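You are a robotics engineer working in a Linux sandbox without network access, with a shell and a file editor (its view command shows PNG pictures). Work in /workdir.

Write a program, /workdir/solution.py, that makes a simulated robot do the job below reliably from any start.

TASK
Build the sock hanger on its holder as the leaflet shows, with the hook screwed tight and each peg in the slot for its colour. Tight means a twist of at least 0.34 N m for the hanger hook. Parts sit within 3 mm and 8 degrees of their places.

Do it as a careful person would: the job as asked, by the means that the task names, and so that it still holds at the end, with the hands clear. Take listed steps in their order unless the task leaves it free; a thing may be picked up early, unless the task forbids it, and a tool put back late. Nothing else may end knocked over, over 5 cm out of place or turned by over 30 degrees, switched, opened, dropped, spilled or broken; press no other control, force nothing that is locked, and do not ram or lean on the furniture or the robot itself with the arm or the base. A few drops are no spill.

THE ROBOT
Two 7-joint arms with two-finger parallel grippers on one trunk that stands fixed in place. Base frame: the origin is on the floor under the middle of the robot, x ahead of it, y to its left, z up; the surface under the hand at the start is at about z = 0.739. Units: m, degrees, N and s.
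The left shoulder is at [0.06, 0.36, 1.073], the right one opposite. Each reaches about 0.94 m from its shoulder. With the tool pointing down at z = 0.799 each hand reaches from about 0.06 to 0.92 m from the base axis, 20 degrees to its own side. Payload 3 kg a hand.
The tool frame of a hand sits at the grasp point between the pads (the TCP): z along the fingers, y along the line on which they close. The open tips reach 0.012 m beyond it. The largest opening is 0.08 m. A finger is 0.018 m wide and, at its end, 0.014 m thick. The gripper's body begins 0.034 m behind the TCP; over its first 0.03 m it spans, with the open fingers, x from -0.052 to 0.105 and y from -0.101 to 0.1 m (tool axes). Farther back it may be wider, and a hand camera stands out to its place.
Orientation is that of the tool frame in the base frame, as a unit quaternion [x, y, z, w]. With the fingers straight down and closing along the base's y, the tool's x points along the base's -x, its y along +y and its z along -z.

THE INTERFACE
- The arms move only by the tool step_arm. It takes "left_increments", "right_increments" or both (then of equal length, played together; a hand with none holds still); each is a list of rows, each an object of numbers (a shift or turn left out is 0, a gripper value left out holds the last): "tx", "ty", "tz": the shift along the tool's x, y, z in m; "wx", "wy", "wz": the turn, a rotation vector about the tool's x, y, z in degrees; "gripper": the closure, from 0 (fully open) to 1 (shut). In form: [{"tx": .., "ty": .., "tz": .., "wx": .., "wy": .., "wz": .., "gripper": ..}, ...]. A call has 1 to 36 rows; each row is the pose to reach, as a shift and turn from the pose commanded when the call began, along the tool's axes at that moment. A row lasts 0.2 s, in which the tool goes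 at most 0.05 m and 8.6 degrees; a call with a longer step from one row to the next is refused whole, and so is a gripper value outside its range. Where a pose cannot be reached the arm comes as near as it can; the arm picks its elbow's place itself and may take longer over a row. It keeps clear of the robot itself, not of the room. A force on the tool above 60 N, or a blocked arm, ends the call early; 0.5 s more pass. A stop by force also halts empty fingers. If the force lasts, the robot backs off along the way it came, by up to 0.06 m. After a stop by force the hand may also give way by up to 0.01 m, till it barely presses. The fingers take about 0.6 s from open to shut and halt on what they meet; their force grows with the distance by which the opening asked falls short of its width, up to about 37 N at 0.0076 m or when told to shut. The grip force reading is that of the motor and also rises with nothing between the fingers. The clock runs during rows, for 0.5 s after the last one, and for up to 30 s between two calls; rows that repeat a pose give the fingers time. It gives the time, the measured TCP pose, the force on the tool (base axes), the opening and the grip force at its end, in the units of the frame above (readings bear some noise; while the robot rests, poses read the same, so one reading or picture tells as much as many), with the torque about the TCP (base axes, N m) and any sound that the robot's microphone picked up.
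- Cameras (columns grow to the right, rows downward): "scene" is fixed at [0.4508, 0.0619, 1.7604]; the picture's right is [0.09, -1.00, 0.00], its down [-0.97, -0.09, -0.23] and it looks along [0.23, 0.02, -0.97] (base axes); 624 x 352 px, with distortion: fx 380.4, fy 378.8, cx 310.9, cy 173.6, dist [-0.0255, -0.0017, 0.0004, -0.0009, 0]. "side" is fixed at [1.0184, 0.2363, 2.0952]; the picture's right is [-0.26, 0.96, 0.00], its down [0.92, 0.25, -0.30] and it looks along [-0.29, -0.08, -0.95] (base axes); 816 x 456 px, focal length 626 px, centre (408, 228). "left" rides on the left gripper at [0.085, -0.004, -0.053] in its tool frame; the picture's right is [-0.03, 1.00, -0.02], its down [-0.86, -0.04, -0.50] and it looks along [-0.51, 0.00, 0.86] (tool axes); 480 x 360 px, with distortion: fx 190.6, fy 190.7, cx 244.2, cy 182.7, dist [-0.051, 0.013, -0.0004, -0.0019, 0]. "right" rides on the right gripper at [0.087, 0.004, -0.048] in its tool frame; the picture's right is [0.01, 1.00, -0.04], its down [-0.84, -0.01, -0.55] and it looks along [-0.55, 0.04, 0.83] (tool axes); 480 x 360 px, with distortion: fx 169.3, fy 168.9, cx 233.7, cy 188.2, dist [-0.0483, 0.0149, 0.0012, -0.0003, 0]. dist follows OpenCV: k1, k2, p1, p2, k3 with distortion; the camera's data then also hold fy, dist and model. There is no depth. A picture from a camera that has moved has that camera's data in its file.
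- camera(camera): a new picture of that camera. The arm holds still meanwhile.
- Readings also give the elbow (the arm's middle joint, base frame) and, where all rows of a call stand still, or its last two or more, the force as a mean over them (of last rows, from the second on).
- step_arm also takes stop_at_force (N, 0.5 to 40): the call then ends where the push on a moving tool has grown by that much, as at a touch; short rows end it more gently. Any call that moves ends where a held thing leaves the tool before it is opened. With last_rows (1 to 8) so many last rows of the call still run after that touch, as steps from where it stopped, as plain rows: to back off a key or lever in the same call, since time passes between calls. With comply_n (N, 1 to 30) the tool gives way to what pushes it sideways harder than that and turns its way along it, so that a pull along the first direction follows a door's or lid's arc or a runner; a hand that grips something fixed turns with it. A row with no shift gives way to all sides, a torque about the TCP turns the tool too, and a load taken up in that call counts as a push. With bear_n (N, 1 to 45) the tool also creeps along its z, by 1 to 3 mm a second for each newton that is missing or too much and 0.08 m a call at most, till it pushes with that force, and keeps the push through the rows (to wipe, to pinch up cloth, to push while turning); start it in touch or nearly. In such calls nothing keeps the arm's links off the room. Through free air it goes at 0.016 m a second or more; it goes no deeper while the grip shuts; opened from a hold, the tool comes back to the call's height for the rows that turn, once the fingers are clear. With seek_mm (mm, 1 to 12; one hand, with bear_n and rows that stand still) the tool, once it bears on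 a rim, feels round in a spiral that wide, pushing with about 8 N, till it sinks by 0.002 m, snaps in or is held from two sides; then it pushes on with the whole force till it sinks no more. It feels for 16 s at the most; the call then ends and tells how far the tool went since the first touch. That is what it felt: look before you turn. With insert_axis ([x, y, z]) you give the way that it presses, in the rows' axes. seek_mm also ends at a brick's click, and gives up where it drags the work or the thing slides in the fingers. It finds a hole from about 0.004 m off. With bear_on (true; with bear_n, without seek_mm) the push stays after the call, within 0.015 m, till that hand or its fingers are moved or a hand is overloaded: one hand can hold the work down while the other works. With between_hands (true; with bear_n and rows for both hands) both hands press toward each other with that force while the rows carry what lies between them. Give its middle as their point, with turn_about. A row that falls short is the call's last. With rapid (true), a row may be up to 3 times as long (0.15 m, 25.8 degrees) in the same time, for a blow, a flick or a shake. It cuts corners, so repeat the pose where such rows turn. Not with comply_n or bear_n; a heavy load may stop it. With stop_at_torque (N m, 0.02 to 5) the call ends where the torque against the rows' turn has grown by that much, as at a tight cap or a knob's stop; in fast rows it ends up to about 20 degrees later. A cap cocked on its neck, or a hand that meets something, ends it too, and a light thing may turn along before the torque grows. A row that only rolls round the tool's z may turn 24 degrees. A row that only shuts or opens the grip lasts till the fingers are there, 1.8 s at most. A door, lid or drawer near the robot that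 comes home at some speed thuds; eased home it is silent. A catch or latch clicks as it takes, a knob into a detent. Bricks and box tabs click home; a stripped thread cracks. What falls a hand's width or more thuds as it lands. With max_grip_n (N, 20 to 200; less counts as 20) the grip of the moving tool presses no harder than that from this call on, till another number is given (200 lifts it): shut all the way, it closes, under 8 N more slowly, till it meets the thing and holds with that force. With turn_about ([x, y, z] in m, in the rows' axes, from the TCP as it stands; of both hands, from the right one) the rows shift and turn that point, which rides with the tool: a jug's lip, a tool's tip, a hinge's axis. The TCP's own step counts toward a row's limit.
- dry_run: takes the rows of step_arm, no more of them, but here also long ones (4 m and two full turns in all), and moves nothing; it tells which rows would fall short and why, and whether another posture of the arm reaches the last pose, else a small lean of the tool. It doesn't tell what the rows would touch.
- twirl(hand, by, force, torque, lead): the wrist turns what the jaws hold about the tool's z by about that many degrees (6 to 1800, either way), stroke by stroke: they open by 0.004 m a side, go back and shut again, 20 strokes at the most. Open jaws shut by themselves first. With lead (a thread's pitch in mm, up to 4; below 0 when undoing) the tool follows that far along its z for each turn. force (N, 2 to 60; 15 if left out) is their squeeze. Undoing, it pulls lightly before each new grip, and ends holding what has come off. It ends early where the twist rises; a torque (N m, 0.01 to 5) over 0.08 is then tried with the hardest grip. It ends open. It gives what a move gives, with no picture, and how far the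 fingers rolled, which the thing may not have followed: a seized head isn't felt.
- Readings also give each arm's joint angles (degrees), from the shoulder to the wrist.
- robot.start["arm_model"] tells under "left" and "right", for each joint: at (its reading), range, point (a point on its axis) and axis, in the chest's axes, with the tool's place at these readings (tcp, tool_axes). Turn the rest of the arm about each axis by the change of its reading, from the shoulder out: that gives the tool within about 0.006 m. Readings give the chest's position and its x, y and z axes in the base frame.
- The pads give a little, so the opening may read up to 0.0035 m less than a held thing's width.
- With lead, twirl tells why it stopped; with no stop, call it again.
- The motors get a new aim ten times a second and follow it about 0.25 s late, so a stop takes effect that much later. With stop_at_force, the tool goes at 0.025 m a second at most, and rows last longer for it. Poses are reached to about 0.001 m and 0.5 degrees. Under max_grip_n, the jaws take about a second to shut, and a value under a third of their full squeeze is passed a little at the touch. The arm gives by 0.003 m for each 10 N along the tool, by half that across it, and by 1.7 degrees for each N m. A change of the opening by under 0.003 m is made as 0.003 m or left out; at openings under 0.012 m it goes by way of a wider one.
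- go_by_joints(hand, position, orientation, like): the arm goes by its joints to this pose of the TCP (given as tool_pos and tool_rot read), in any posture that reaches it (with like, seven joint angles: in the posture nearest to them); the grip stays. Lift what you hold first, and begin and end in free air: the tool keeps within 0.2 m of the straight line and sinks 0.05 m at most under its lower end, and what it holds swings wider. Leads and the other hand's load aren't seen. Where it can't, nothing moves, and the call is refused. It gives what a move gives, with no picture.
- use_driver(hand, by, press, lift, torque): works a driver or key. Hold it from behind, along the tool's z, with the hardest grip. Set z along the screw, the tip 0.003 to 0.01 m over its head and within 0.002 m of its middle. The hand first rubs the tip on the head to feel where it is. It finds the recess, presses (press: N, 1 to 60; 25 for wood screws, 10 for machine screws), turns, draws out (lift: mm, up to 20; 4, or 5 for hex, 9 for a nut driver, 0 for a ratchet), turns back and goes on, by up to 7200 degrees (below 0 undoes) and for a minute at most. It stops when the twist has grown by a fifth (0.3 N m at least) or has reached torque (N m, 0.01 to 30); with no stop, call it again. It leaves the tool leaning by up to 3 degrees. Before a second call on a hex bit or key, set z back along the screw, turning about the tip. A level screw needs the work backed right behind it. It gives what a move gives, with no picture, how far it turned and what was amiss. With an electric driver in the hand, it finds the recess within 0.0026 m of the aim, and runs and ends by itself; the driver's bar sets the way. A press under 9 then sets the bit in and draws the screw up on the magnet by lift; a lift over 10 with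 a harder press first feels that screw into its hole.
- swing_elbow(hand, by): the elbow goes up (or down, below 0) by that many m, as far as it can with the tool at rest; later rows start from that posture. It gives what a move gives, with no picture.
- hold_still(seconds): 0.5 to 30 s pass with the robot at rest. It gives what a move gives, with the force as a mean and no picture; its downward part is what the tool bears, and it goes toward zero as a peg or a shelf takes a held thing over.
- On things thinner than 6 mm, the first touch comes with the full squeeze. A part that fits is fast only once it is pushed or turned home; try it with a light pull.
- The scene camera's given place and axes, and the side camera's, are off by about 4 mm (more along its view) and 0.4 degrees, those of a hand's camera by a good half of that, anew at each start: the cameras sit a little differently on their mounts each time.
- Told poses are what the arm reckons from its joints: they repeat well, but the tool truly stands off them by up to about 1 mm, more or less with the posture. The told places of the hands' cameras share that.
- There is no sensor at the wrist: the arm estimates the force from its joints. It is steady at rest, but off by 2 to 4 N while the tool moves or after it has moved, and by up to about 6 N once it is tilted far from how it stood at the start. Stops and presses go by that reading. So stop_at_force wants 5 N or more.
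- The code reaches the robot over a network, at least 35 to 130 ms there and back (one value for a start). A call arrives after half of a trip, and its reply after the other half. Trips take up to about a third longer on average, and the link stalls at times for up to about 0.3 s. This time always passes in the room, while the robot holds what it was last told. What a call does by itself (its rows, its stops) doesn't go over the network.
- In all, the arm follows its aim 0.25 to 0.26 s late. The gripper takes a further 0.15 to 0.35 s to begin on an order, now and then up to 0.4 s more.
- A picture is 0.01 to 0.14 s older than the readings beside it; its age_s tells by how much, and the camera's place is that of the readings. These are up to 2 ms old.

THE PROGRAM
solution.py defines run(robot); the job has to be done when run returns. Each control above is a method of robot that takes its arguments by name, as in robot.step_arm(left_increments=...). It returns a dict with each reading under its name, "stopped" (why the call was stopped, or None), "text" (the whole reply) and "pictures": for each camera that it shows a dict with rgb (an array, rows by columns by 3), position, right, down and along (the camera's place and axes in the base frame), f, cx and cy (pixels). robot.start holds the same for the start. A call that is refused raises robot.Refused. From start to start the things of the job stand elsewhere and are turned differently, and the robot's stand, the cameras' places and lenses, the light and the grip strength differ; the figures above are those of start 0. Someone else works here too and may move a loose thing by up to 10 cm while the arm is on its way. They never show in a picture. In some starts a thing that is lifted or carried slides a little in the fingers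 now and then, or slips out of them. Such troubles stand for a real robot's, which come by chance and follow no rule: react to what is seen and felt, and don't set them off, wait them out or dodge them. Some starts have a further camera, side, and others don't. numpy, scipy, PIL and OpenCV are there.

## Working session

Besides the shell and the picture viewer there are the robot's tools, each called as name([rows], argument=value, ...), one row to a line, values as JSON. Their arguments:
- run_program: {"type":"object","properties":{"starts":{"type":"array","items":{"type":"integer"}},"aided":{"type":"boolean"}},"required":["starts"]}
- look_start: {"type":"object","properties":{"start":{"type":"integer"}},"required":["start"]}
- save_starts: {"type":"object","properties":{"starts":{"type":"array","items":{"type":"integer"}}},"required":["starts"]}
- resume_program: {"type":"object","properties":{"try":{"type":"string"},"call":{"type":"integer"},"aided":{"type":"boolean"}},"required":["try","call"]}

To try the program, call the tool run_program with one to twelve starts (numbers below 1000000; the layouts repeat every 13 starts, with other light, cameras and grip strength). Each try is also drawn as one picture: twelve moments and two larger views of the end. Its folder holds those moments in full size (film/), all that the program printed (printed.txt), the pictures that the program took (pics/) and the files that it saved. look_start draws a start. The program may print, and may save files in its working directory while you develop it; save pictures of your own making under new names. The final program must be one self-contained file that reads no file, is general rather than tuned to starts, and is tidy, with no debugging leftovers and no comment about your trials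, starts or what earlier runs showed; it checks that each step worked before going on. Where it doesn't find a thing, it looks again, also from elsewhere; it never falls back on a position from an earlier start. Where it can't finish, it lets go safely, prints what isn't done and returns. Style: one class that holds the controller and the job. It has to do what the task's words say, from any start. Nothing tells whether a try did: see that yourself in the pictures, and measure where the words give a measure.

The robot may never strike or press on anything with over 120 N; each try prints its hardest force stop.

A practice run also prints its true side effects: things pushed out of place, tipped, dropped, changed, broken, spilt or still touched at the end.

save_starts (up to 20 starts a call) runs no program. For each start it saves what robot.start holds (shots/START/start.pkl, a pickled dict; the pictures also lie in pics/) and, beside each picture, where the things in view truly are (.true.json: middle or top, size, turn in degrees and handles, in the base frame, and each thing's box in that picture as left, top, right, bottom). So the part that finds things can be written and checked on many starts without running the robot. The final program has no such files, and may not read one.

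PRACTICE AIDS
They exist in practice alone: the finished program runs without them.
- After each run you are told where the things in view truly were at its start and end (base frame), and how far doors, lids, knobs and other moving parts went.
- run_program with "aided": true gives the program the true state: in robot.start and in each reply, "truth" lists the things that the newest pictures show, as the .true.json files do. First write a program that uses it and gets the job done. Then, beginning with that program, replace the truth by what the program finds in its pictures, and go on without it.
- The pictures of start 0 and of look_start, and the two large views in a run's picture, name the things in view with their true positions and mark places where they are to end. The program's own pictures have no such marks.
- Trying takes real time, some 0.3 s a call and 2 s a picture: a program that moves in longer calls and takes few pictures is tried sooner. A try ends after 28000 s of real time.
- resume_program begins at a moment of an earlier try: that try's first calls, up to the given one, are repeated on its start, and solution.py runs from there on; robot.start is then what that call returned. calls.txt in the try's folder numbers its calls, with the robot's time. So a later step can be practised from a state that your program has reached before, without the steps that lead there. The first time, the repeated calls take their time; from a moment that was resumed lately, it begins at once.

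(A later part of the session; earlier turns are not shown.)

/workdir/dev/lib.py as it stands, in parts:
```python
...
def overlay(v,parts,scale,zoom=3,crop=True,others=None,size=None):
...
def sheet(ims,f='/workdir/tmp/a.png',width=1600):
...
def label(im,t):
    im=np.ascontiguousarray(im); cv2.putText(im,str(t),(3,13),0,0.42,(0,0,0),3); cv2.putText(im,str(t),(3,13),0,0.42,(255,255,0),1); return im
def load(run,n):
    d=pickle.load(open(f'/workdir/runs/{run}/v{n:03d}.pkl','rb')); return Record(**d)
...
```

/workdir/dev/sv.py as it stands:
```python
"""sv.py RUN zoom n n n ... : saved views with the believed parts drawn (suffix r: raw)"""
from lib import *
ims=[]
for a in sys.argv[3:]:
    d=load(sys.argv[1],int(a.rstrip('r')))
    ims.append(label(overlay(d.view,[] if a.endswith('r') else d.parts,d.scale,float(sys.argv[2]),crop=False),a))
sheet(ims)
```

View /workdir/tmp/a.png

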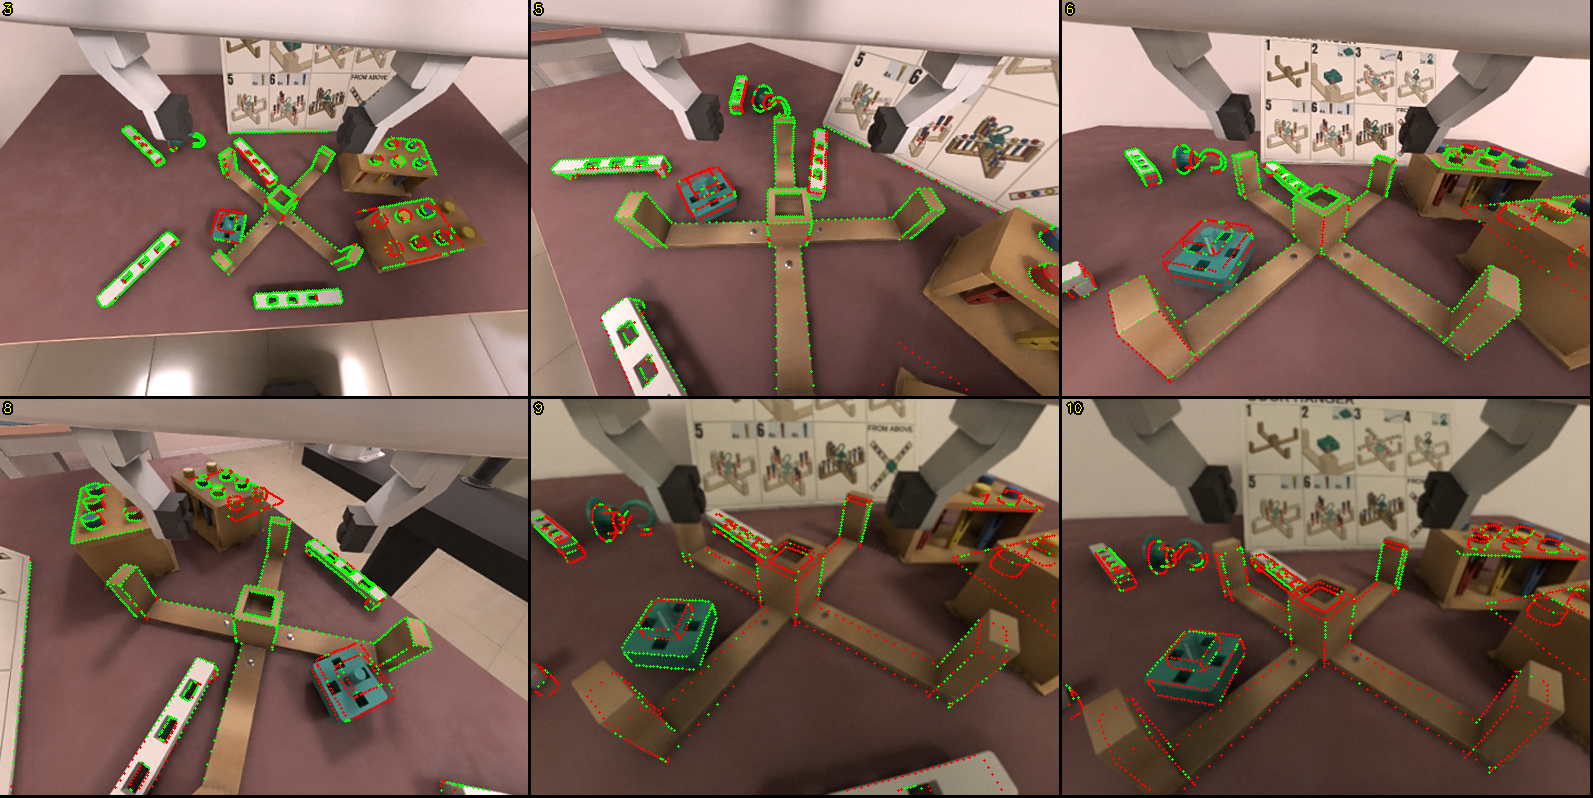

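```bash
cd /workdir && for s in 16 17; do echo == $s; dev/lg 015_start$s "^ *do_step" 2000 170 | sed '/^Traceback/,$d' | tail -34; done
```

```text
== 16
 =press -0.001005 
 =insert True 
 =deliver True 
 #78 l 1r g36 [777.1 127.4 822.5] F [0.1, -0.4, 1.2] Tz 0.14 w36.0/0 t170 
 #79 l 4r [776.7 127.5 866.9] F [-0.6, 0.0, 0.8] Tz 0.06 w36.0/0 t172 
 PIC 22 left
 height_in_place arm/white(781.1 131.9 799.6|y43.7 t0.1) arm 1 view22
 refit hub 0.87 n72 /1 d [ 0.3 -0.3 0. ] [-0. -0. -0.3] (719.7 72.9 782.9|y43.6 t0.0) TRUE d[-0.7 0.1 0.8] y134.0 t0
 refit arm 0.96 n158 /1 d [-0.8 -0.6 0.6] [ 0.1 -0.1 -0. ] (780.3 131.2 800.2|y43.7 t0.2) TRUE d[-0.3 -0.2 0.2] y44.0 t0
 =height_in_place -0.0004234 
 =sits True 
 =next_move move[0.0 left arm/white(783.5 344.9 730.4|y-75.9 t0.0) grip(-20.6 0.0 22.2|y180.0 t180.0) end(658.7 14.7 800.6|y-136.4 t0.0) final=arm 3] 
 #81 l 17r g80 [777.6 364.7 813.6] F [-0.4, 1.9, 0.2] Tz 0.12 w79.5/0 t178 
 PIC 23 left
 refit arm 0.97 n176 /10 d [ 0.7 0.2 -0. ] [0. 0. 0.] (784.2 345.1 730.4|y-75.9 t0.0) TRUE d[-0.2 -0.1 0. ] y-76.0 t0
 #83 l 1r g36 [777.1 364.8 813.4] F [-0.2, 1.9, 0.3] Tz 0.04 w36.2/0 t180 
 #84 l 2r [778.4 364.7 792.9] F [0.4, 0.2, 0.5] Tz 0.15 w36.2/0 t180 
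 #85 l 9r {'saf': 9} [779.5 365.2 753. ] F [-0.6, 1.1, 2.4] Tz -0.01 w36.2/0 t183 
 #86 l 1r g0 [778.5 365. 752.9] F [0.8, 0.8, 2.8] Tz 0.07 w20.9/68 t184 
 #87 l 3r [778.4 365.4 777.2] F [0.2, -0.8, 0.5] Tz -0.01 w20.9/68 t185 
 deliver move[0.0 left arm/white(783.5 345.5 754.9|y-75.8 t0.3) grip(-20.6 0.0 22.2|y180.0 t180.0) end(658.7 14.7 800.6|y-136.4 t0.0) final=arm 3]
 #88 l 15r [745.6 258.9 871.9] F [-0.8, -0.4, 1.9] Tz 0.0 w0.0/49 t187 STOP stopped in row 7 (left hand): the held thing left the tool; the commanded pose is now the meas
 =travel False 
 =deliver False 
 #89 l 1r g36 [745.6 259.1 871.9] F [-0.6, -0.1, 1.9] Tz 0.04 w36.0/0 t188 
 #90 l 4r [745.5 259.5 916.5] F [-0.8, 1.8, 1.3] Tz 0.14 w36.0/0 t190 
 search arm/white(743.9 238.4 849.7|y-94.9 t0.1)
 look_at [0.7439 0.2384 0.7304] 0.3 -50
 #91 l 6r g80 [702.1 288.2 939.6] F [-0.4, 0.4, 0.8] Tz 0.21 w80.0/0 t192 
 PIC 24 left
 look_at [0.7439 0.2384 0.7304] 0.3 50
 #93 l 13r g80 [702. 189. 940.6] F [0.5, 1.6, 2.2] Tz 0.03 w80.0/0 t195 
 PIC 25 left
 =search None cpu2.2
== 17
 =insert True 
 =deliver True 
 #80 l 1r g36 [780.6 91. 825.5] F [0.1, 0.2, -0.7] Tz 0.03 w35.6/0 t188 
 #81 l 4r [780.2 90.5 870.7] F [0.5, -1.1, -0.2] Tz 0.01 w35.6/0 t189 
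 PIC 23 left
 height_in_place arm/white(793.9 106.7 804.2|y50.0 t0.2) arm 1 view23
 refit hub 0.48 n54 /1 d [0. 0. 0.] [0. 0. 0.] (737.6 38.0 786.3|y49.7 t0.0) TRUE d[-5.6 -4. 2.1] y50.0 t8
 refit arm 0.31 n51 /1 d [0. 0. 0.] [0. 0. 0.] (793.9 106.7 804.2|y50.0 t0.2) TRUE d[ -4.8 5.3 -33.5] y42.0 t25
 look_at [0.7906 0.1006 0.8035] 0.16 0
 #83 l 17r g80 [773.2 100.4 876.7] F [-0.5, -0.9, -0.4] Tz -0.07 w80.1/0 t194 
 PIC 24 left
 height_in_place arm/white(793.9 106.7 804.2|y50.0 t0.2) arm 1 view24
 refit hub 0.48 n76 /1 d [0. 0. 0.] [0. 0. 0.] (737.6 38.0 786.3|y49.7 t0.0) TRUE d[-5.6 -4. 2.1] y50.0 t8
 refit arm 0.29 n69 /1 d [0. 0. 0.] [0. 0. 0.] (793.9 106.7 804.2|y50.0 t0.2) TRUE d[ -4.8 5.3 -33.5] y42.0 t25
 look_at [0.7906 0.1006 0.8035] 0.16 60
 #85 l 8r g80 [781.8 84.3 876.2] F [-0.4, -0.4, -0.3] Tz 0.0 w80.1/0 t196 
 PIC 25 left
 height_in_place arm/white(793.9 106.7 804.2|y50.0 t0.2) arm 1 view25
 refit hub 0.39 n59 /1 d [0. 0. 0.] [0. 0. 0.] (737.6 38.0 786.3|y49.7 t0.0) TRUE d[-5.6 -4. 2.1] y50.0 t8
 refit arm 0.37 n70 /1 d [0. 0. 0.] [0. 0. 0.] (793.9 106.7 804.2|y50.0 t0.2) TRUE d[ -4.8 5.3 -33.5] y42.0 t25
 look_at [0.7906 0.1006 0.8035] 0.16 -60
 #87 l 15r g80 [782.1 116.1 876.4] F [-0.6, -0.5, -0.5] Tz -0.07 w80.1/0 t200 
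 PIC 26 left
 height_in_place arm/white(793.9 106.7 804.2|y50.0 t0.2) arm 1 view26
 refit hub 0.46 n48 /1 d [0. 0. 0.] [0. 0. 0.] (737.6 38.0 786.3|y49.7 t0.0) TRUE d[-5.6 -4. 2.1] y50.0 t8
 refit arm 0.23 n52 /1 d [0. 0. 0.] [0. 0. 0.] (793.9 106.7 804.2|y50.0 t0.2) TRUE d[ -4.8 5.3 -33.5] y42.0 t25
 =sits False 
 search arm/white(793.9 106.7 804.2|y50.0 t0.2)
 look_at [0.7939 0.1067 0.7352] 0.3 -50
 #89 l 3r g80 [752. 156.8 944.7] F [0.1, -0.1, -0.5] Tz -0.02 w80.1/0 t202 
 PIC 27 left
 look_at [0.7939 0.1067 0.7352] 0.3 50
 #91 l 13r g80 [752. 57.2 944.9] F [-0.2, -0.3, -0.7] Tz -0.07 w80.1/0 t206 
 PIC 28 left
```

```bash
cd /workdir && dev/lg 015_start17 "^ *fit holder" 2000 170 | sed '/^Traceback/,$d' | grep -v "^ #[0-9]* l [0-9]*r \[\|PIC\|=deliver\|=insert" | head -62; cd dev; rm -f ../tmp/a.png; python sv.py 015_start17 1.1 17 21 22 23 25r 27r
```

```text
 fit holder 1 share 0.92 n4630 d [-0.5 -1. 1.4] [-0. 0. 0.1] (730.7 30.7 735.2|y49.9 t0.0) 
 scale 1.0022 [(array([-3. , -1.5, -0.6]), array([-0.11, 0.23, 0.04])), (array([ 0.9, 0.5, -1.6]), array([-0.08, 0.05, -0.21]))]
 =calibrate [8] cpu8.0
 =survey None cpu36.6
 read_leaflet
 look_at [ 0.9883 -0.0233 0.7889] 0.2 0 15
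 #30 r 16r g80 [808.5 -23.3 931. ] F [-0.4, 1.2, 0.2] Tz 0.01 w80.1/0 t81 
 =read_leaflet [yellow,blue,red] 
 lay_out [yellow,blue,red]
 =lay_out [[hub],[4],[hook],[4],[4],[4]] 
 do_step [hub]
 =next_move move[0.0 left hub/teal(622.7 378.3 735.2|y153.3 t0.0) grip(0.0 0.0 27.5|y-0.0 t180.0) end(730.7 30.7 786.3|y49.9 t0.0) final=hub] 
 #32 r 18r [ 549. -659.9 1061. ] F [-0.8, 1.2, -0.2] Tz 0.03 w80.1/0 t86 
 #33 l 10r g80 [622.3 377.1 822.7] F [0.2, 0.3, -0.1] Tz 0.05 w80.1/0 t88 
 refit hub 0.99 n161 /1 d [-0.2 1. -0. ] [-0. -0. 0.2] (622.5 379.3 735.2|y153.5 t0.0) TRUE d[ 0.5 -0.3 -0.8] y153.0 t0
 #35 l 1r g68 [622.3 377.5 822.7] F [0.4, 0.6, -0.4] Tz -0.06 w68.1/0 t89 
 #37 l 9r {'saf': 9} [622.4 379.1 762.8] F [0.4, -0.1, -0.8] Tz 0.12 w68.1/0 t93 
 #38 l 1r g0 [622.3 379.2 762.7] F [0.2, -0.2, -0.6] Tz 0.1 w51.2/38 t94 
 deliver move[0.0 left hub/teal(622.5 378.8 760.2|y153.8 t0.0) grip(0.0 0.0 27.5|y-0.0 t180.0) end(730.7 30.7 786.3|y49.9 t0.0) final=hub]
 held hub 0.80 n117 /1 d [ 0.2 -0.4 -0.1] [ 0.1 -0.1 -0. ] (730.6 30.2 806.8|y50.0 t0.2) TRUE d[-0.5 0.7 -0.4] y50.0 t0
 refit holder 0.84 n228 /1 d [ 0.2 -0.2 0. ] [-0. -0. 0.] (730.9 30.5 735.2|y49.9 t0.0) 
 =aim (730.8 30.9 814.0|y50.0 t179.8) 
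 #43 l 4r {'saf': 7} [730.6 31.1 817.7] F [-0.6, -0.4, -0.9] Tz 0.08 w51.2/39 t102 
 #44 l 6r {'saf': 7.166666666666667} [731.1 30.9 814.4] F [-1.5, -0.1, 0.5] Tz 0.01 w51.2/38 t104 STOP r6 force
 =press 0.0004208 
 #45 l 1r g68 [731.1 30.9 814.4] F [-1.1, -0.4, -0.4] Tz 0.0 w68.4/0 t105 
 height_in_place hub/teal(731.2 30.5 786.7|y49.7 t0.1) hub view16
 refit holder 0.90 n254 /1 d [-0.1 -0.2 0. ] [-0. -0. -0.] (730.8 30.3 735.2|y49.9 t0.0) 
 refit hub 0.99 n159 /1 d [-0.4 -0.5 0. ] [-0. -0.1 -0.1] (730.8 30.0 786.8|y49.5 t0.0) TRUE d[ 0.2 1. -0.3] y49.0 t0
 =height_in_place 0.0004621 
 =sits True 
 do_step [4]
 =next_move move[0.8 left arm/white(818.7 313.3 735.2|y-84.6 t0.0) grip(-20.0 0.0 21.6|y-0.0 t180.0) end(784.1 92.4 803.5|y49.5 t0.0) final=arm 1] cpu5.0
 #48 l 20r g80 [783.6 218. 862.5] F [-0.4, -0.4, -0.5] Tz -0.13 w80.1/0 t116 
 #49 l 14r g80 [816.3 334.2 816.8] F [-0.9, 0.1, -0.3] Tz 0.04 w80.1/0 t120 
 refit arm 0.99 n165 /10 d [-0.2 0.8 0. ] [-0. 0. 0.] (818.5 314.1 735.2|y-84.6 t0.0) TRUE d[ 0.5 -0.1 -0.5] y-85.0 t0
 #51 l 1r g36 [816.2 334. 816.8] F [-0.5, 0.3, -0.6] Tz 0.05 w35.6/0 t122 
 #53 l 8r {'saf': 9} [816.6 334.2 756.5] F [0.7, -0.5, -0.9] Tz -0.01 w35.6/0 t125 
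 #54 l 1r g0 [816.7 334.3 756.7] F [0.6, -0.9, -0.2] Tz 0.02 w20.5/38 t126 
 deliver move[0.8 left arm/white(817.5 313.4 760.0|y-84.7 t0.3) grip(-20.0 0.0 21.6|y-0.0 t180.0) end(784.1 92.4 803.5|y49.5 t0.0) final=arm 1]
 held arm 0.89 n133 /1 d [-0. 0.1 -0.3] [-0.3 0.2 0.1] (784.1 92.7 823.6|y50.2 t0.1) TRUE d[-0.1 0.3 0.1] y50.0 t0
 refit hub 1.00 n6 /1 d [ 3.4 4. -0. ] [-0. 0. 0.1] (734.3 34.1 786.3|y49.7 t0.0) TRUE d[-3.3 -3.1 0.1] y49.0 t0
 held arm 0.83 n124 /1 d [0.1 0. 0.1] [ 0.1 -0.1 0. ] (787.8 96.2 823.7|y49.7 t0.2) TRUE d[ 0.2 -0.2 0. ] y50.0 t0
 refit hub 1.00 n5 /1 d [ 3.1 3.6 -0. ] [-0. 0. 0.] (737.4 37.7 786.3|y49.7 t0.0) TRUE d[-6.4 -6.7 0.1] y49.0 t0
 held arm 0.89 n133 /1 d [-0.3 -0.2 0.1] [-0.1 0.1 0. ] (790.9 99.9 823.5|y49.7 t0.1) TRUE d[0.1 0.1 0.2] y50.0 t0
 refit hub 0.50 n6 /1 d [0. 0. 0.] [0. 0. 0.] (737.4 37.7 786.3|y49.7 t0.0) TRUE d[-6.4 -6.7 0.1] y49.0 t0
 =aim (777.5 84.9 825.1|y49.5 t179.6) 
 #64 l 4r {'saf': 7} [778.5 84.5 838.1] F [-0.3, -0.7, 0.2] Tz 0.05 w20.5/38 t140 STOP r4 force
 =press 0.013 
 feel_in left
 #65 l 3r {'bear_n': 10, 'seek_mm': 4, 'insert_axis': [-0.005448475246100454, -0.0025054594641034456, 0.9999820182335075]} [782.3 82.8 834.8] F [-0.1, 1.8, 7.5] Tz -0.08 
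 #67 l 2r {'saf': 15} [781.7 81. 833.7] F [2.9, 1.8, 10.7] Tz 0.05 w20.8/38 t159 
 #68 l 8r {'saf': 8.5} [781.4 80.5 833.2] F [0.2, 0.6, 0.7] Tz 0.07 w20.5/38 t160 STOP r5 force
 =press 0.008102 
 held arm 0.87 n124 /10 d [-0.9 -1.7 -1.7] [-4.4 3.8 -0.1] (788.2 98.1 821.8|y49.6 t5.7) TRUE d[ 0.1 0.1 -0. ] y50.0 t6
 refit hub 1.00 n5 /1 d [ 0.2 0.3 -0. ] [-0. 0. 0.] (737.6 38.0 786.3|y49.7 t0.0) TRUE d[-6.6 -7. 0.1] y50.0 t0
 held arm 0.97 n138 /1 d [-0.3 0.1 -0.3] [-0.2 0.1 -0. ] (790.4 100.4 823.1|y49.7 t0.1) TRUE d[ 0.5 0.6 -0.4] y50.0 t0
 refit hub 0.47 n7 /1 d [0. 0. 0.] [0. 0. 0.] (737.6 38.0 786.3|y49.7 t0.0) TRUE d[-6.6 -7. 0.1] y50.0 t0
 =aim (777.4 85.0 825.0|y49.7 t173.6) 
 #75 l 4r {'saf': 7} [777.1 85.1 837.3] F [0.2, -0.5, -0.8] Tz -0.01 w20.5/39 t166 STOP r4 force
 =press 0.01231 
 feel_in left
```

View /workdir/tmp/a.png

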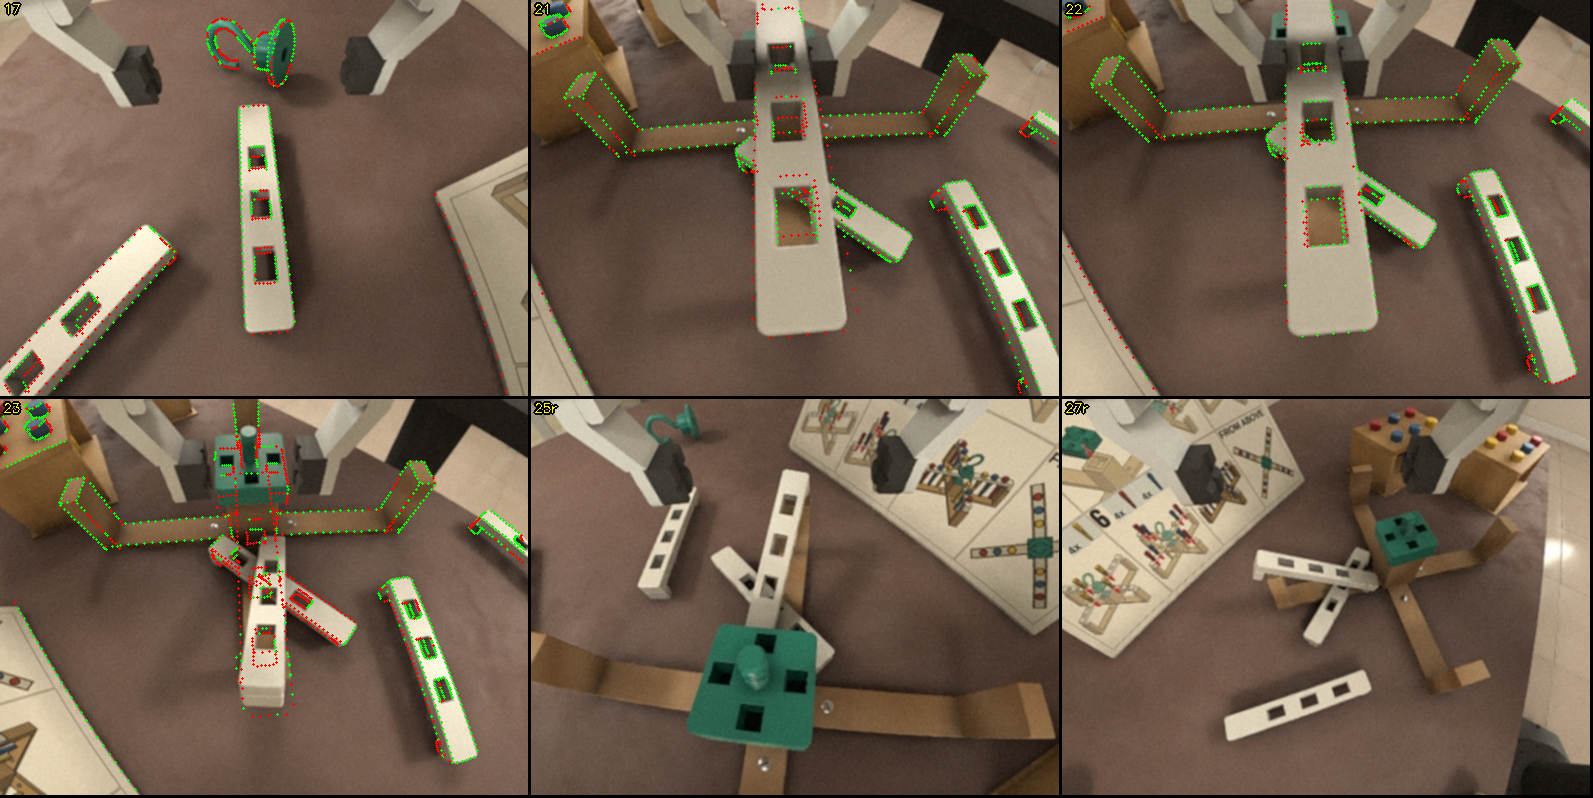

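```bash
cd /workdir && grep -l "left the tool" runs/*/log.txt; for s in 20 24; do echo == $s; dev/lg 015_start$s "^ *do_step" 2000 200 | sed '/^Traceback/,$d' | grep -v "PIC\|look_at" | tail -14; done; for s in 18 19 22 23; do echo == $s;  dev/lg 015_start$s "^ *do_step" 2000 170 | sed '/^Traceback/,$d' | grep "next_move\|search\|False\|do_step"; done
```

```text
runs/009_start0/log.txt
runs/015_start16/log.txt
runs/015_start18/log.txt
runs/015_start20/log.txt
runs/015_start24/log.txt
== 20
 #66 l 1r g36 [696.8 418.6 814.8] F [-0.5, 0.4, -1.0] Tz 0.16 w35.5/0 t137 
 #67 l 2r [696.6 418.8 794.9] F [-0.9, 1.3, -0.3] Tz 0.17 w35.5/0 t138 
 #68 l 9r {'saf': 9} [697.1 418.4 754.9] F [-0.6, 0.9, -0.3] Tz 0.12 w35.5/0 t140 
 #69 l 1r g0 [697.1 418.5 754.8] F [-0.6, 1.0, -0.4] Tz 0.12 w20.2/48 t142 
 #70 l 3r [696.6 418.5 779.4] F [0.0, 0.7, -0.8] Tz 0.01 w20.2/48 t143 
 deliver move[0.4 left arm/white(714.8 425.7 758.1|y21.4 t0.3) grip(-19.7 0.0 21.2|y180.0 t180.0) end(791.0 179.8 800.3|y51.8 t0.0) final=arm 1]
 #71 l 13r [696.5 418.9 867.3] F [-1.3, 1.3, -1.0] Tz 0.0 w0.0/37 t144 STOP stopped in row 4 (left hand): the held thing left the tool; the commanded pose is now the measured one {'stopped in row 4 (l
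 =travel False 
 =deliver False 
 #72 l 1r g36 [696.9 418.9 867.7] F [-1.0, 1.2, -0.8] Tz 0.01 w36.0/0 t145 
 #73 l 4r [696.3 418.8 912.3] F [-0.4, 0.5, -2.3] Tz -0.08 w36.0/0 t147 
 search arm/white(714.9 426.1 846.1|y21.4 t0.2)
 #74 l 9r g80 [673.2 475.2 943.6] F [-1.1, 0.3, -0.4] Tz 0.04 w80.0/0 t149 
 #76 l 13r g80 [673.2 376.8 942.9] F [-1.1, 1.2, -0.3] Tz -0.04 w80.0/0 t153 
== 24
 #338 r 9r {'saf': 9} [743. 61.5 760.7] F [0.6, 0.4, 2.8] Tz 0.13 w35.9/0 t812 
 #339 r 1r g0 [743. 61.5 760.6] F [0.6, 0.3, 2.8] Tz 0.16 w20.3/48 t813 
 #340 r 3r [742.9 60.6 786.1] F [1.4, 1.0, 0.3] Tz 0.07 w20.3/48 t814 
 deliver move[3.0 right arm/white(760.1 70.5 764.7|y29.7 t0.1) grip(-19.9 0.0 21.4|y-0.0 t170.0) end(786.0 -131.1 807.4|y-46.0 t0.0) final=arm 4]
 #341 r 16r [748.3 28.8 875.9] F [1.5, 1.7, 1.4] Tz 0.1 w0.0/37 t816 STOP stopped in row 6 (right hand): the held thing left the tool; the commanded pose is now the measured one {'stopped in row 6 (ri
 =travel False 
 =deliver False 
 #342 r 1r g36 [748.2 28.9 876.1] F [1.6, 1.4, 1.3] Tz 0.09 w35.9/0 t818 
 #343 r 4r [748.3 28.3 920.7] F [1.3, 1.4, 0.1] Tz 0.05 w35.9/0 t819 
 search arm/white(767.0 34.1 854.1|y15.4 t1.2)
 #344 r 20r g80 [696. 69.7 920.6] F [2.4, -0.4, 1.7] Tz 0.13 w79.6/0 t824 
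 #345 r 9r g80 [673.2 87.9 919.7] F [0.8, 0.4, 1.4] Tz 0.04 w79.6/0 t826 
 #347 r 10r g80 [726. -16. 949.9] F [1.3, 0.7, 2.6] Tz 0.23 w79.6/0 t829 
 =search None cpu2.1
== 18
 do_step [hub]
 =next_move move[2.0 left hub/teal(625.0 165.7 747.7|y137.1 t0.0) grip(0.0 0.0 26.6|y-0.0 t165.0) end(741.4 2.3 797.1|y133.3 t0.0) final=hub] 
 do_step [4]
 =next_move move[3.8 left arm/white(788.0 279.0 747.7|y-0.5 t0.0) grip(24.2 0.0 20.8|y180.0 t180.0) end(684.0 -51.8 813.7|y-136.9 t0.0) final=arm 3] 
 =next_move move[3.3 left arm/white(742.8 129.6 747.7|y-78.5 t0.0) grip(-33.9 0.0 20.8|y180.0 t160.0) end(795.9 -55.8 813.7|y-46.6 t0.0) final=arm 4] 
 =next_move move[2.1 left arm/white(650.6 345.3 747.7|y61.6 t0.0) grip(-33.9 0.0 20.8|y-0.0 t170.0) end(799.5 56.2 813.7|y43.2 t0.0) final=arm 1] 
 =next_move move[0.8 left arm/white(822.1 325.9 747.7|y-177.9 t0.0) grip(-4.8 0.0 20.8|y-0.0 t180.0) end(687.2 59.6 813.7|y133.1 t0.0) final=arm 2] 
 =do_step None cpu5.9
 do_step [hook]
 =next_move move[29.1 left hook/teal(871.0 211.9 771.9|y-122.2 t93.4) grip(16.6 0.0 57.2|y-0.0 t105.0) end(741.7 305.4 772.5|y-92.2 t93.4) final=station] 
 =next_move move[12.8 left hook/teal(741.7 305.4 772.5|y-92.2 t93.4) grip(12.1 0.0 64.9|y-0.0 t135.0) end(740.0 100.0 747.7|y90.0 t0.0) final=station] 
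 =confirm False 
 search hook/teal(741.7 305.4 772.5|y-92.2 t93.4)
 =next_move move[12.7 left hook/teal(748.0 304.6 771.9|y-34.5 t92.0) grip(12.1 0.0 64.9|y-0.0 t135.0) end(740.0 100.0 747.7|y90.0 t0.0) final=station] 
 =confirm False 
 search hook/teal(748.0 304.6 771.9|y-34.5 t92.0)
 =next_move move[12.7 left hook/teal(747.9 305.1 770.7|y-28.1 t92.0) grip(12.1 0.0 64.9|y-0.0 t135.0) end(740.0 100.0 747.7|y90.0 t0.0) final=station] 
 =travel False 
 =deliver False 
 search hook/teal(740.4 101.9 768.4|y90.0 t0.6)
== 19
 do_step [hub]
 =next_move move[4.5 left hub/teal(788.7 69.6 735.1|y84.4 t0.0) grip(0.0 12.3 34.3|y-90.0 t180.0) end(718.6 64.2 787.4|y136.3 t0.0) final=hub] 
 do_step [4]
 =next_move move[2.9 left arm/white(849.6 296.2 735.1|y69.9 t0.0) grip(-20.5 0.0 22.1|y-0.0 t180.0) end(777.1 125.4 805.0|y46.3 t0.0) final=arm 1] cpu2.1
 =next_move move[0.7 left arm/white(726.3 224.8 735.1|y-75.5 t0.0) grip(-20.5 0.0 22.1|y180.0 t180.0) end(660.8 3.4 805.0|y-133.8 t0.0) final=arm 3] 
 =next_move move[0.0 left arm/white(562.8 301.0 735.1|y97.2 t0.0) grip(-20.5 0.0 22.1|y-0.0 t180.0) end(658.6 122.5 805.0|y136.2 t0.0) final=arm 2] 
== 22
 do_step [hub]
 =next_move move[8.2 left hub/teal(899.7 150.7 731.0|y95.0 t0.0) grip(0.0 11.7 26.8|y-90.0 t150.0) end(701.4 -98.8 780.8|y129.4 t0.0) final=hub] 
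 do_step [4]
 =next_move move[2.6 right arm/white(604.6 -141.2 731.0|y42.0 t0.0) grip(-4.9 0.0 21.0|y180.0 t170.0) end(650.2 -36.8 797.6|y129.5 t0.0) final=arm 2] cpu7.4
 =next_move move[1.3 left arm/white(771.4 179.6 731.0|y-43.4 t0.0) grip(-19.5 0.0 21.0|y180.0 t170.0) end(639.9 -148.6 797.6|y-140.6 t0.0) final=arm 3] cpu4.7
 =next_move None cpu3.5
== 23
 do_step [hub]
 =next_move move[1.0 left hub/teal(758.8 236.9 747.8|y9.9 t0.0) grip(0.0 0.0 27.7|y90.0 t180.0) end(732.9 -33.3 799.2|y41.3 t0.0) final=hub] 
 do_step [4]
 =next_move move[3.9 right arm/white(621.7 108.1 747.8|y176.1 t0.0) grip(55.5 0.0 21.7|y-0.0 t180.0) end(671.0 -87.8 816.5|y-138.7 t0.0) final=arm 3] cpu6.8
 =next_move move[0.0 left arm/white(634.6 239.6 747.8|y72.8 t0.0) grip(-20.2 0.0 21.7|y-0.0 t180.0) end(678.1 28.7 816.5|y131.6 t0.0) final=arm 2] cpu5.4
 =next_move None cpu4.3
```

```bash
cd /workdir && for s in 24; do echo == $s;  dev/lg 015_start$s "^ *do_step" 3000 170 | sed '/^Traceback/,$d' | grep "next_move\|search\|False\|do_step\|left the" | cut -c1-150; done; dev/lg 015_start18 "do_step .hook" 3000 170 | sed '/^Traceback/,$d' | grep -v "PIC\|look_at" | tail -22
```

```text
== 24
 do_step [hub]
 =next_move move[4.7 left hub/teal(889.3 288.2 739.7|y-1.1 t0.0) grip(-11.9 0.0 27.3|y180.0 t165.0) end(729.5 -72.9 790.3|y-47.7 t0.0) final=hub] 
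 do_step [4]
 =next_move move[22.3 left arm/white(684.2 -69.5 739.7|y43.5 t0.0) grip(-19.9 0.0 26.4|y-0.0 t150.0) end(760.0 70.0 739.7|y-120.0 t0.0) final=station]
 =next_move move[9.5 right arm/white(870.7 -64.0 739.7|y18.5 t0.0) grip(-34.8 0.0 26.4|y-0.0 t170.0) end(784.2 -132.7 807.4|y-47.6 t0.0) final=arm 4] 
 =travel False 
 =deliver False 
 =travel False 
 =deliver False 
 search arm/white(787.4 -135.4 836.0|y-47.7 t0.6)
 =search None cpu59.8
 =next_move move[3.5 left arm/white(760.0 70.0 739.7|y-120.0 t0.0) grip(39.7 0.0 21.4|y180.0 t180.0) end(669.3 -127.5 807.4|y-137.6 t0.0) final=arm 3]
 =next_move move[1.3 right arm/white(588.9 44.9 739.7|y-89.7 t0.0) grip(-34.8 0.0 21.4|y-0.0 t180.0) end(786.0 -131.1 807.4|y-46.0 t0.0) final=arm 4] 
 =travel False 
 =deliver False 
 =travel False 
 =deliver False 
 search arm/white(757.6 69.7 739.1|y30.0 t0.3)
 =search None cpu2.0
 =next_move move[2.5 right arm/white(758.5 69.9 739.7|y30.4 t0.0) grip(-19.9 0.0 21.4|y-0.0 t170.0) end(786.0 -131.1 807.4|y-46.0 t0.0) final=arm 4] 
 =travel False 
 =deliver False 
 =travel False 
 =deliver False 
 search arm/white(759.5 70.9 740.8|y29.7 t0.6)
 =search None cpu2.0
 =next_move move[2.8 right arm/white(760.5 71.4 739.7|y29.8 t0.0) grip(-19.9 0.0 21.4|y-0.0 t170.0) end(786.0 -131.1 807.4|y-46.0 t0.0) final=arm 4] 
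 =travel False 
 =deliver False 
 =travel False 
 =deliver False 
 search arm/white(758.8 71.2 739.7|y29.6 t0.3)
 =search None cpu2.2
 =next_move move[2.8 right arm/white(760.2 71.8 739.7|y29.6 t0.0) grip(-19.9 0.0 21.4|y-0.0 t170.0) end(786.0 -131.1 807.4|y-46.0 t0.0) final=arm 4] 
 =travel False 
 =deliver False 
 =travel False 
 =deliver False 
 search arm/white(760.0 71.0 741.5|y29.3 t0.3)
 =search None cpu2.1
 =next_move move[2.9 right arm/white(761.2 72.2 739.7|y29.4 t0.0) grip(-19.9 0.0 21.4|y-0.0 t170.0) end(786.0 -131.1 807.4|y-46.0 t0.0) final=arm 4] 
 =travel False 
 =deliver False 
 =travel False 
 =deliver False 
 search arm/white(760.9 71.0 740.9|y29.4 t0.6)
 =next_move move[3.0 right arm/white(762.2 71.7 739.7|y29.6 t0.0) grip(-19.9 0.0 21.4|y-0.0 t170.0) end(786.0 -131.1 807.4|y-46.0 t0.0) final=arm 4] 
 =travel False 
 =deliver False 
 =travel False 
 =deliver False 
 search arm/white(760.6 70.9 740.9|y29.4 t0.7)
 =search None cpu2.1
 =next_move move[3.1 right arm/white(762.4 71.9 739.7|y29.6 t0.0) grip(-19.9 0.0 21.4|y-0.0 t170.0) end(786.0 -131.1 807.4|y-46.0 t0.0) final=arm 4] 
 =travel False 
 =deliver False 
 =travel False 
 =deliver False 
 search arm/white(759.9 70.1 740.4|y29.8 t0.6)
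 =search None cpu2.1
 =next_move move[2.8 right arm/white(760.4 71.0 739.7|y29.8 t0.0) grip(-19.9 0.0 21.4|y-0.0 t170.0) end(786.0 -131.1 807.4|y-46.0 t0.0) final=arm 4] 
 =travel False 
 =deliver False 
 =travel False 
 =deliver False 
 search arm/white(760.4 70.3 740.5|y29.8 t0.4)
 =search None cpu2.2
 =next_move move[2.8 right arm/white(761.1 70.8 739.7|y29.7 t0.0) grip(-19.9 0.0 21.4|y-0.0 t170.0) end(786.0 -131.1 807.4|y-46.0 t0.0) final=arm 4] 
 =travel False 
 =deliver False 
 =travel False 
 =deliver False 
 search arm/white(759.3 71.1 741.0|y29.6 t0.4)
 =search None cpu2.1
 =next_move move[2.8 right arm/white(760.7 71.3 739.7|y30.0 t0.0) grip(-19.9 0.0 21.4|y-0.0 t170.0) end(786.0 -131.1 807.4|y-46.0 t0.0) final=arm 4] 
 #304 r 3r [741.7 59.9 785.8] F [1.3, 0.9, -0.2] Tz 0.0 w0.0/36 t728 STOP stopped in row 3 (right hand): the held thing left the tool; the commanded p
 =deliver False 
 search arm/white(758.9 69.8 764.4|y29.9 t0.2)
 =search None cpu2.1
 =next_move move[2.7 right arm/white(760.2 70.8 739.7|y30.2 t0.0) grip(-19.9 0.0 21.4|y-0.0 t170.0) end(786.0 -131.1 807.4|y-46.0 t0.0) final=arm 4] 
 =travel False 
 =deliver False 
 =travel False 
 =deliver False 
 search arm/white(760.1 71.2 740.4|y29.6 t0.7)
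 =search None cpu2.2
 =next_move move[3.0 right arm/white(761.6 72.0 739.7|y29.6 t0.0) grip(-19.9 0.0 21.4|y-0.0 t170.0) end(786.0 -131.1 807.4|y-46.0 t0.0) final=arm 4] 
 #341 r 16r [748.3 28.8 875.9] F [1.5, 1.7, 1.4] Tz 0.1 w0.0/37 t816 STOP stopped in row 6 (right hand): the held thing left the tool; the commanded p
 =travel False 
 =deliver False 
 search arm/white(767.0 34.1 854.1|y15.4 t1.2)
 =search None cpu2.1
 refit hook 0.51 n108 /1 d [0. 0. 0.] [0. 0. 0.] (748.0 304.6 771.9|y-34.5 t92.0) 
 =confirm False 
 search hook/teal(748.0 304.6 771.9|y-34.5 t92.0)
 #137 l 9r g80 [706.3 353.8 957.7] F [-0.3, -0.5, -0.7] Tz -0.03 w80.1/0 t247 
 #139 l 13r g80 [706.4 254.6 957.2] F [0.7, 0.9, -0.8] Tz 0.04 w80.1/0 t250 
 =next_move move[12.7 left hook/teal(747.9 305.1 770.7|y-28.1 t92.0) grip(12.1 0.0 64.9|y-0.0 t135.0) end(740.0 100.0 747.7|y90.0 t0.0) final=station] 
 #141 l 20r g80 [742.3 239.8 840.7] F [-1.4, 0.6, -1.5] Tz -0.23 w80.1/0 t256 
 refit hook 0.64 n139 /1 d [ 0. -1.3 -0. ] [ 0.1 1.1 -0.4] (747.9 303.8 770.7|y-24.6 t92.0) 
 #143 l 1r g26 [742.2 240. 840.5] F [-1.6, 0.9, -1.6] Tz -0.24 w25.9/0 t258 
 #144 l 2r [741.6 239.1 820.6] F [-0.1, 0.1, -1.0] Tz -0.18 w25.9/0 t259 
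 #145 l 9r {'saf': 9} [741.6 238.8 780.3] F [-1.8, 0.3, 1.0] Tz -0.12 w25.9/0 t262 
 #146 l 1r g0 [741.6 238.7 780.3] F [-2.0, 0.1, 0.8] Tz -0.15 w6.6/41 t263 
 #147 l 3r [741.7 239.1 805.7] F [0.1, 1.5, -2.6] Tz -0.21 w6.6/42 t264 
 deliver move[12.7 left hook/teal(748.0 304.1 796.0|y-25.3 t92.1) grip(12.1 0.0 64.9|y-0.0 t135.0) end(740.0 100.0 747.7|y90.0 t0.0) final=station]
 #148 l 16r [740.1 113.4 833.4] F [-1.0, -1.8, 0.1] Tz 0.1 w0.0/33 t267 STOP stopped in row 15 (left hand): the held thing left the tool; the commanded pose is now the me
 =travel False 
 =deliver False 
 #149 l 1r g26 [740. 113. 833.8] F [-1.4, -0.5, 0.3] Tz 0.08 w25.9/0 t269 
 #150 l 4r [739.9 113.2 878.4] F [0.3, -1.2, -0.4] Tz -0.06 w25.9/0 t270 
 search hook/teal(740.4 101.9 768.4|y90.0 t0.6)
 #151 l 8r g80 [698.7 151.5 957.7] F [-0.7, -0.4, 1.5] Tz -0.06 w79.4/0 t273 
 #153 l 13r g80 [698.8 51.8 958.1] F [-0.4, 0.6, -2.3] Tz -0.06 w79.4/0 t276 
```

```bash
cd /workdir && grep -n -B3 -A1 "=travel False" runs/015_start24/log.txt | sed 's/  */ /g' | cut -c1-420 | head -40; cd dev;  rm -f ../tmp/a.png; python - <<'E'
from lib import *
ims=[]
for s in (16,18,20,24):
    run='015_start%d'%s
    N=len(glob.glob(f'/workdir/runs/{run}/v*.pkl'))
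    for n in (N-2,N-1):
        d=load(run,n); ims.append(label(overlay(d.view,[],d.scale,0.82,crop=False),(s,n)))
    print(s,N,[(x['name'][7:],x['centre'],x['yaw'],x['tilt']) for x in d.truth if x['tilt']>1])
sheet(ims)
E
```

```text
201- aim move[9.5 right arm/white(869.6 -65.1 764.1|y18.6 t0.2) grip(-34.8 0.0 26.4|y-0.0 t170.0) end(784.2 -132.7 807.4|y-47.6 t0.0) final=arm 4]
202- travel right (760.7 -107.0 854.0|y-47.6 t170.0)
203- #72 r 15r [ 763.8 -109.7 862.1] F [2.7, -4.6, 15.0] Tz 0.22 w20.3/48 q [ 8 49 18 78 -28 53 -95] t156 
204: =travel False 
205- =deliver False 
--
208- aim move[9.5 right arm/white(787.3 -135.3 835.8|y-47.6 t0.2) grip(-34.8 0.0 26.4|y-0.0 t170.0) end(784.2 -132.7 807.4|y-47.6 t0.0) final=arm 4]
209- travel right (760.7 -107.0 854.0|y-47.6 t170.0)
210- #73 r 1r [ 763.7 -109.6 862.1] F [6.1, -9.8, 27.5] Tz 0.2 w20.3/48 q [ 8 49 17 78 -29 52 -95] t157 
211: =travel False 
212- =deliver False 
--
371- aim move[1.3 right arm/white(587.9 45.2 764.2|y-89.8 t0.2) grip(-34.8 0.0 21.4|y-0.0 t180.0) end(786.0 -131.1 807.4|y-46.0 t0.0) final=arm 4]
372- travel right (761.9 -106.1 849.0|y-46.0 t180.0)
373- #134 r 13r [ 763.1 -105.3 858.9] F [-2.6, -0.6, 19.0] Tz 0.24 w20.3/48 q [ 7 51 18 73 -16 56 -105] t308 
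374: =travel False 
375- =deliver False 
--
379- aim move[4.1 right arm/white(787.2 -130.4 837.6|y-46.4 t0.4) grip(-34.8 -0.0 21.4|y-0.0 t180.0) end(760.0 70.0 739.7|y30.0 t0.0) final=station]
380- travel right (729.9 52.6 769.1|y30.0 t180.0)
381- #135 r 16r [727.4 52.2 760.3] F [0.1, 0.9, 2.6] Tz 0.05 w20.3/48 q [ 18 74 27 49 -30 61 -168] t312 
382: =travel False 
383- =deliver False 
--
426- aim move[2.5 right arm/white(757.3 68.7 764.4|y30.1 t0.3) grip(-19.9 0.0 21.4|y-0.0 t170.0) end(786.0 -131.1 807.4|y-46.0 t0.0) final=arm 4]
427- travel right (772.2 -116.8 849.0|y-46.0 t170.0)
428- #153 r 16r [ 773.5 -117.3 857.5] F [-0.9, -0.6, 15.9] Tz 0.25 w20.3/48 q [ 12 49 11 76 -22 51 -101] t355 
429: =travel False 
430- =deliver False 
--
434- aim move[1.9 right arm/white(787.4 -131.6 836.1|y-46.0 t0.2) grip(-19.9 -0.0 21.4|y-0.0 t170.0) end(760.0 70.0 739.7|y30.0 t0.0) final=station]
435- travel right (742.8 60.1 769.1|y30.0 t170.0)
436- #154 r 16r [742.1 60.9 762. ] F [0.6, -0.3, 5.6] Tz 0.15 w20.3/48 q [ 16 70 25 59 -33 45 -164] t359 
437: =travel False 
438- =deliver False 
--
481- aim move[2.8 right arm/white(759.1 70.2 764.7|y29.8 t0.2) grip(-19.9 0.0 21.4|y-0.0 t170.0) end(786.0 -131.1 807.4|y-46.0 t0.0) final=arm 4]
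482- travel right (772.2 -116.8 849.0|y-46.0 t170.0)
483- #172 r 16r [ 774.5 -116.9 858.7] F [-1.8, -1.1, 18.0] Tz 0.06 w20.3/48 q [ 11 50 12 76 -23 52 -101] t402 
484: =travel False 
16 26 [('arm', [0.784, 0.287, 0.741], -70.0, 90)]
18 41 []
20 23 [('arm', [0.727, 0.406, 0.744], 15.0, 180)]
24 74 [('arm', [0.673, -0.131, 0.825], -136.0, 6), ('arm', [0.781, -0.127, 0.825], -48.0, 6), ('arm', [0.705, 0.007, 0.755], -8.0, 86)]
```

View /workdir/tmp/a.png

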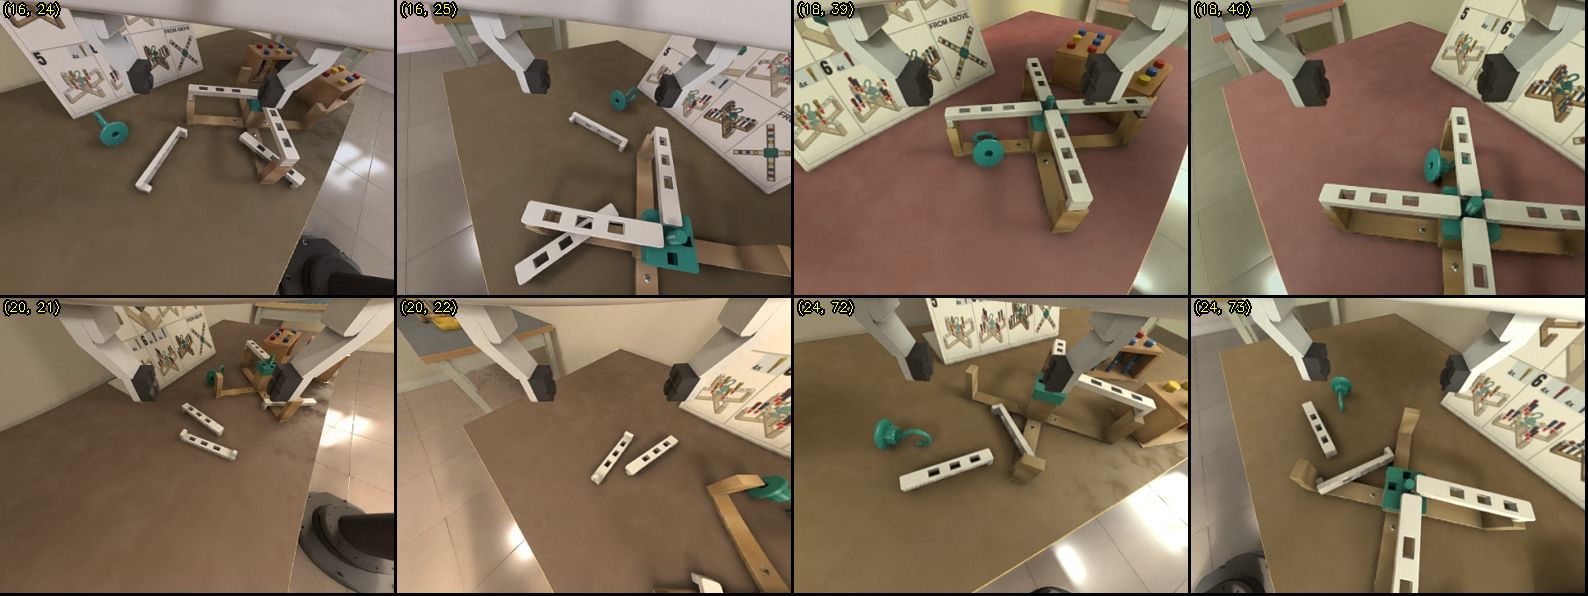

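save_starts(starts=[15,22,23,28,35,36,41,48,49])

```text
shots/15: start.pkl, pics/000_scene.true.json, pics/000_right.true.json, pics/000_left.true.json, pics/000_side.true.json
shots/22: start.pkl, pics/000_scene.true.json, pics/000_right.true.json, pics/000_left.true.json, pics/000_side.true.json
shots/23: start.pkl, pics/000_scene.true.json, pics/000_right.true.json, pics/000_left.true.json, pics/000_side.true.json
shots/28: start.pkl, pics/000_scene.true.json, pics/000_right.true.json, pics/000_left.true.json, pics/000_side.true.json
shots/35: start.pkl, pics/000_scene.true.json, pics/000_right.true.json, pics/000_left.true.json, pics/000_side.true.json
shots/36: start.pkl, pics/000_scene.true.json, pics/000_right.true.json, pics/000_left.true.json, pics/000_side.true.json
shots/41: start.pkl, pics/000_scene.true.json, pics/000_right.true.json, pics/000_left.true.json, pics/000_side.true.json
shots/48: start.pkl, pics/000_scene.true.json, pics/000_right.true.json, pics/000_left.true.json, pics/000_side.true.json
shots/49: start.pkl, pics/000_scene.true.json, pics/000_right.true.json, pics/000_left.true.json, pics/000_side.true.json
```

```bash
cd /workdir && python - <<'E'
import json,glob
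for s in (2,15,28,41,9,22,35,48,10,23,36,49):
    T={}
    for f in glob.glob(f'shots/{s}/pics/*.true.json')+glob.glob(f'shots/{s}/*.true.json'):
        d=json.load(open(f)); d=d if isinstance(d,list) else d.get('things',d)
        for x in d:
            if 'peg' not in x['name']: T[(x['name'][7:],*[int(1000*c) for c in x['centre'][:2]],int(x['yaw']),x.get('tilt'))]=1
    print(s,sorted(T))
E
```

```text
2 [('arm', 576, 253, -40, 0), ('arm', 650, 357, 82, 0), ('arm', 702, 337, 81, 0), ('arm', 772, 506, -87, 0), ('hub', 923, 543, 104, 0)]
15 [('arm', 576, 253, -40, 0), ('arm', 650, 357, 82, 0), ('arm', 702, 337, 81, 0), ('arm', 772, 506, -87, 0), ('hub', 923, 543, 104, 0)]
28 [('arm', 576, 253, -40, 0), ('arm', 650, 357, 82, 0), ('arm', 702, 337, 81, 0), ('arm', 772, 506, -87, 0), ('hub', 924, 542, 104, 0)]
41 [('arm', 576, 253, -40, 0), ('arm', 650, 357, 82, 0), ('arm', 702, 337, 81, 0), ('arm', 772, 506, -87, 0), ('hub', 924, 542, 104, 0)]
9 [('arm', 605, -141, 42, 0), ('arm', 752, -178, 65, 0), ('arm', 772, 180, -43, 0), ('arm', 859, -46, -89, 0), ('hub', 900, 151, 5, 0)]
22 [('arm', 605, -141, 42, 0), ('arm', 752, -178, 65, 0), ('arm', 772, 180, -43, 0), ('arm', 859, -46, -89, 0), ('hub', 900, 151, 5, 0)]
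35 [('arm', 605, -141, 42, 0), ('arm', 752, -178, 65, 0), ('arm', 772, 180, -43, 0), ('arm', 859, -46, -89, 0), ('hub', 900, 151, 5, 0)]
48 [('arm', 605, -141, 42, 0), ('arm', 752, -178, 65, 0), ('arm', 772, 180, -43, 0), ('arm', 859, -46, -89, 0), ('hub', 900, 151, 5, 0)]
10 [('arm', 622, 109, 176, 0), ('arm', 634, 240, 73, 0), ('arm', 834, 42, -32, 0), ('arm', 918, 140, 96, 0), ('hub', 759, 237, 10, 0)]
23 [('arm', 622, 109, 176, 0), ('arm', 634, 240, 73, 0), ('arm', 834, 42, -32, 0), ('arm', 918, 140, 96, 0), ('hub', 759, 237, 10, 0)]
36 [('arm', 622, 108, 176, 0), ('arm', 634, 240, 73, 0), ('arm', 834, 42, -32, 0), ('arm', 918, 140, 96, 0), ('hub', 759, 237, 10, 0)]
49 [('arm', 622, 109, 176, 0), ('arm', 634, 240, 73, 0), ('arm', 834, 42, -32, 0), ('arm', 918, 140, 96, 0), ('hub', 759, 237, 10, 0)]
```

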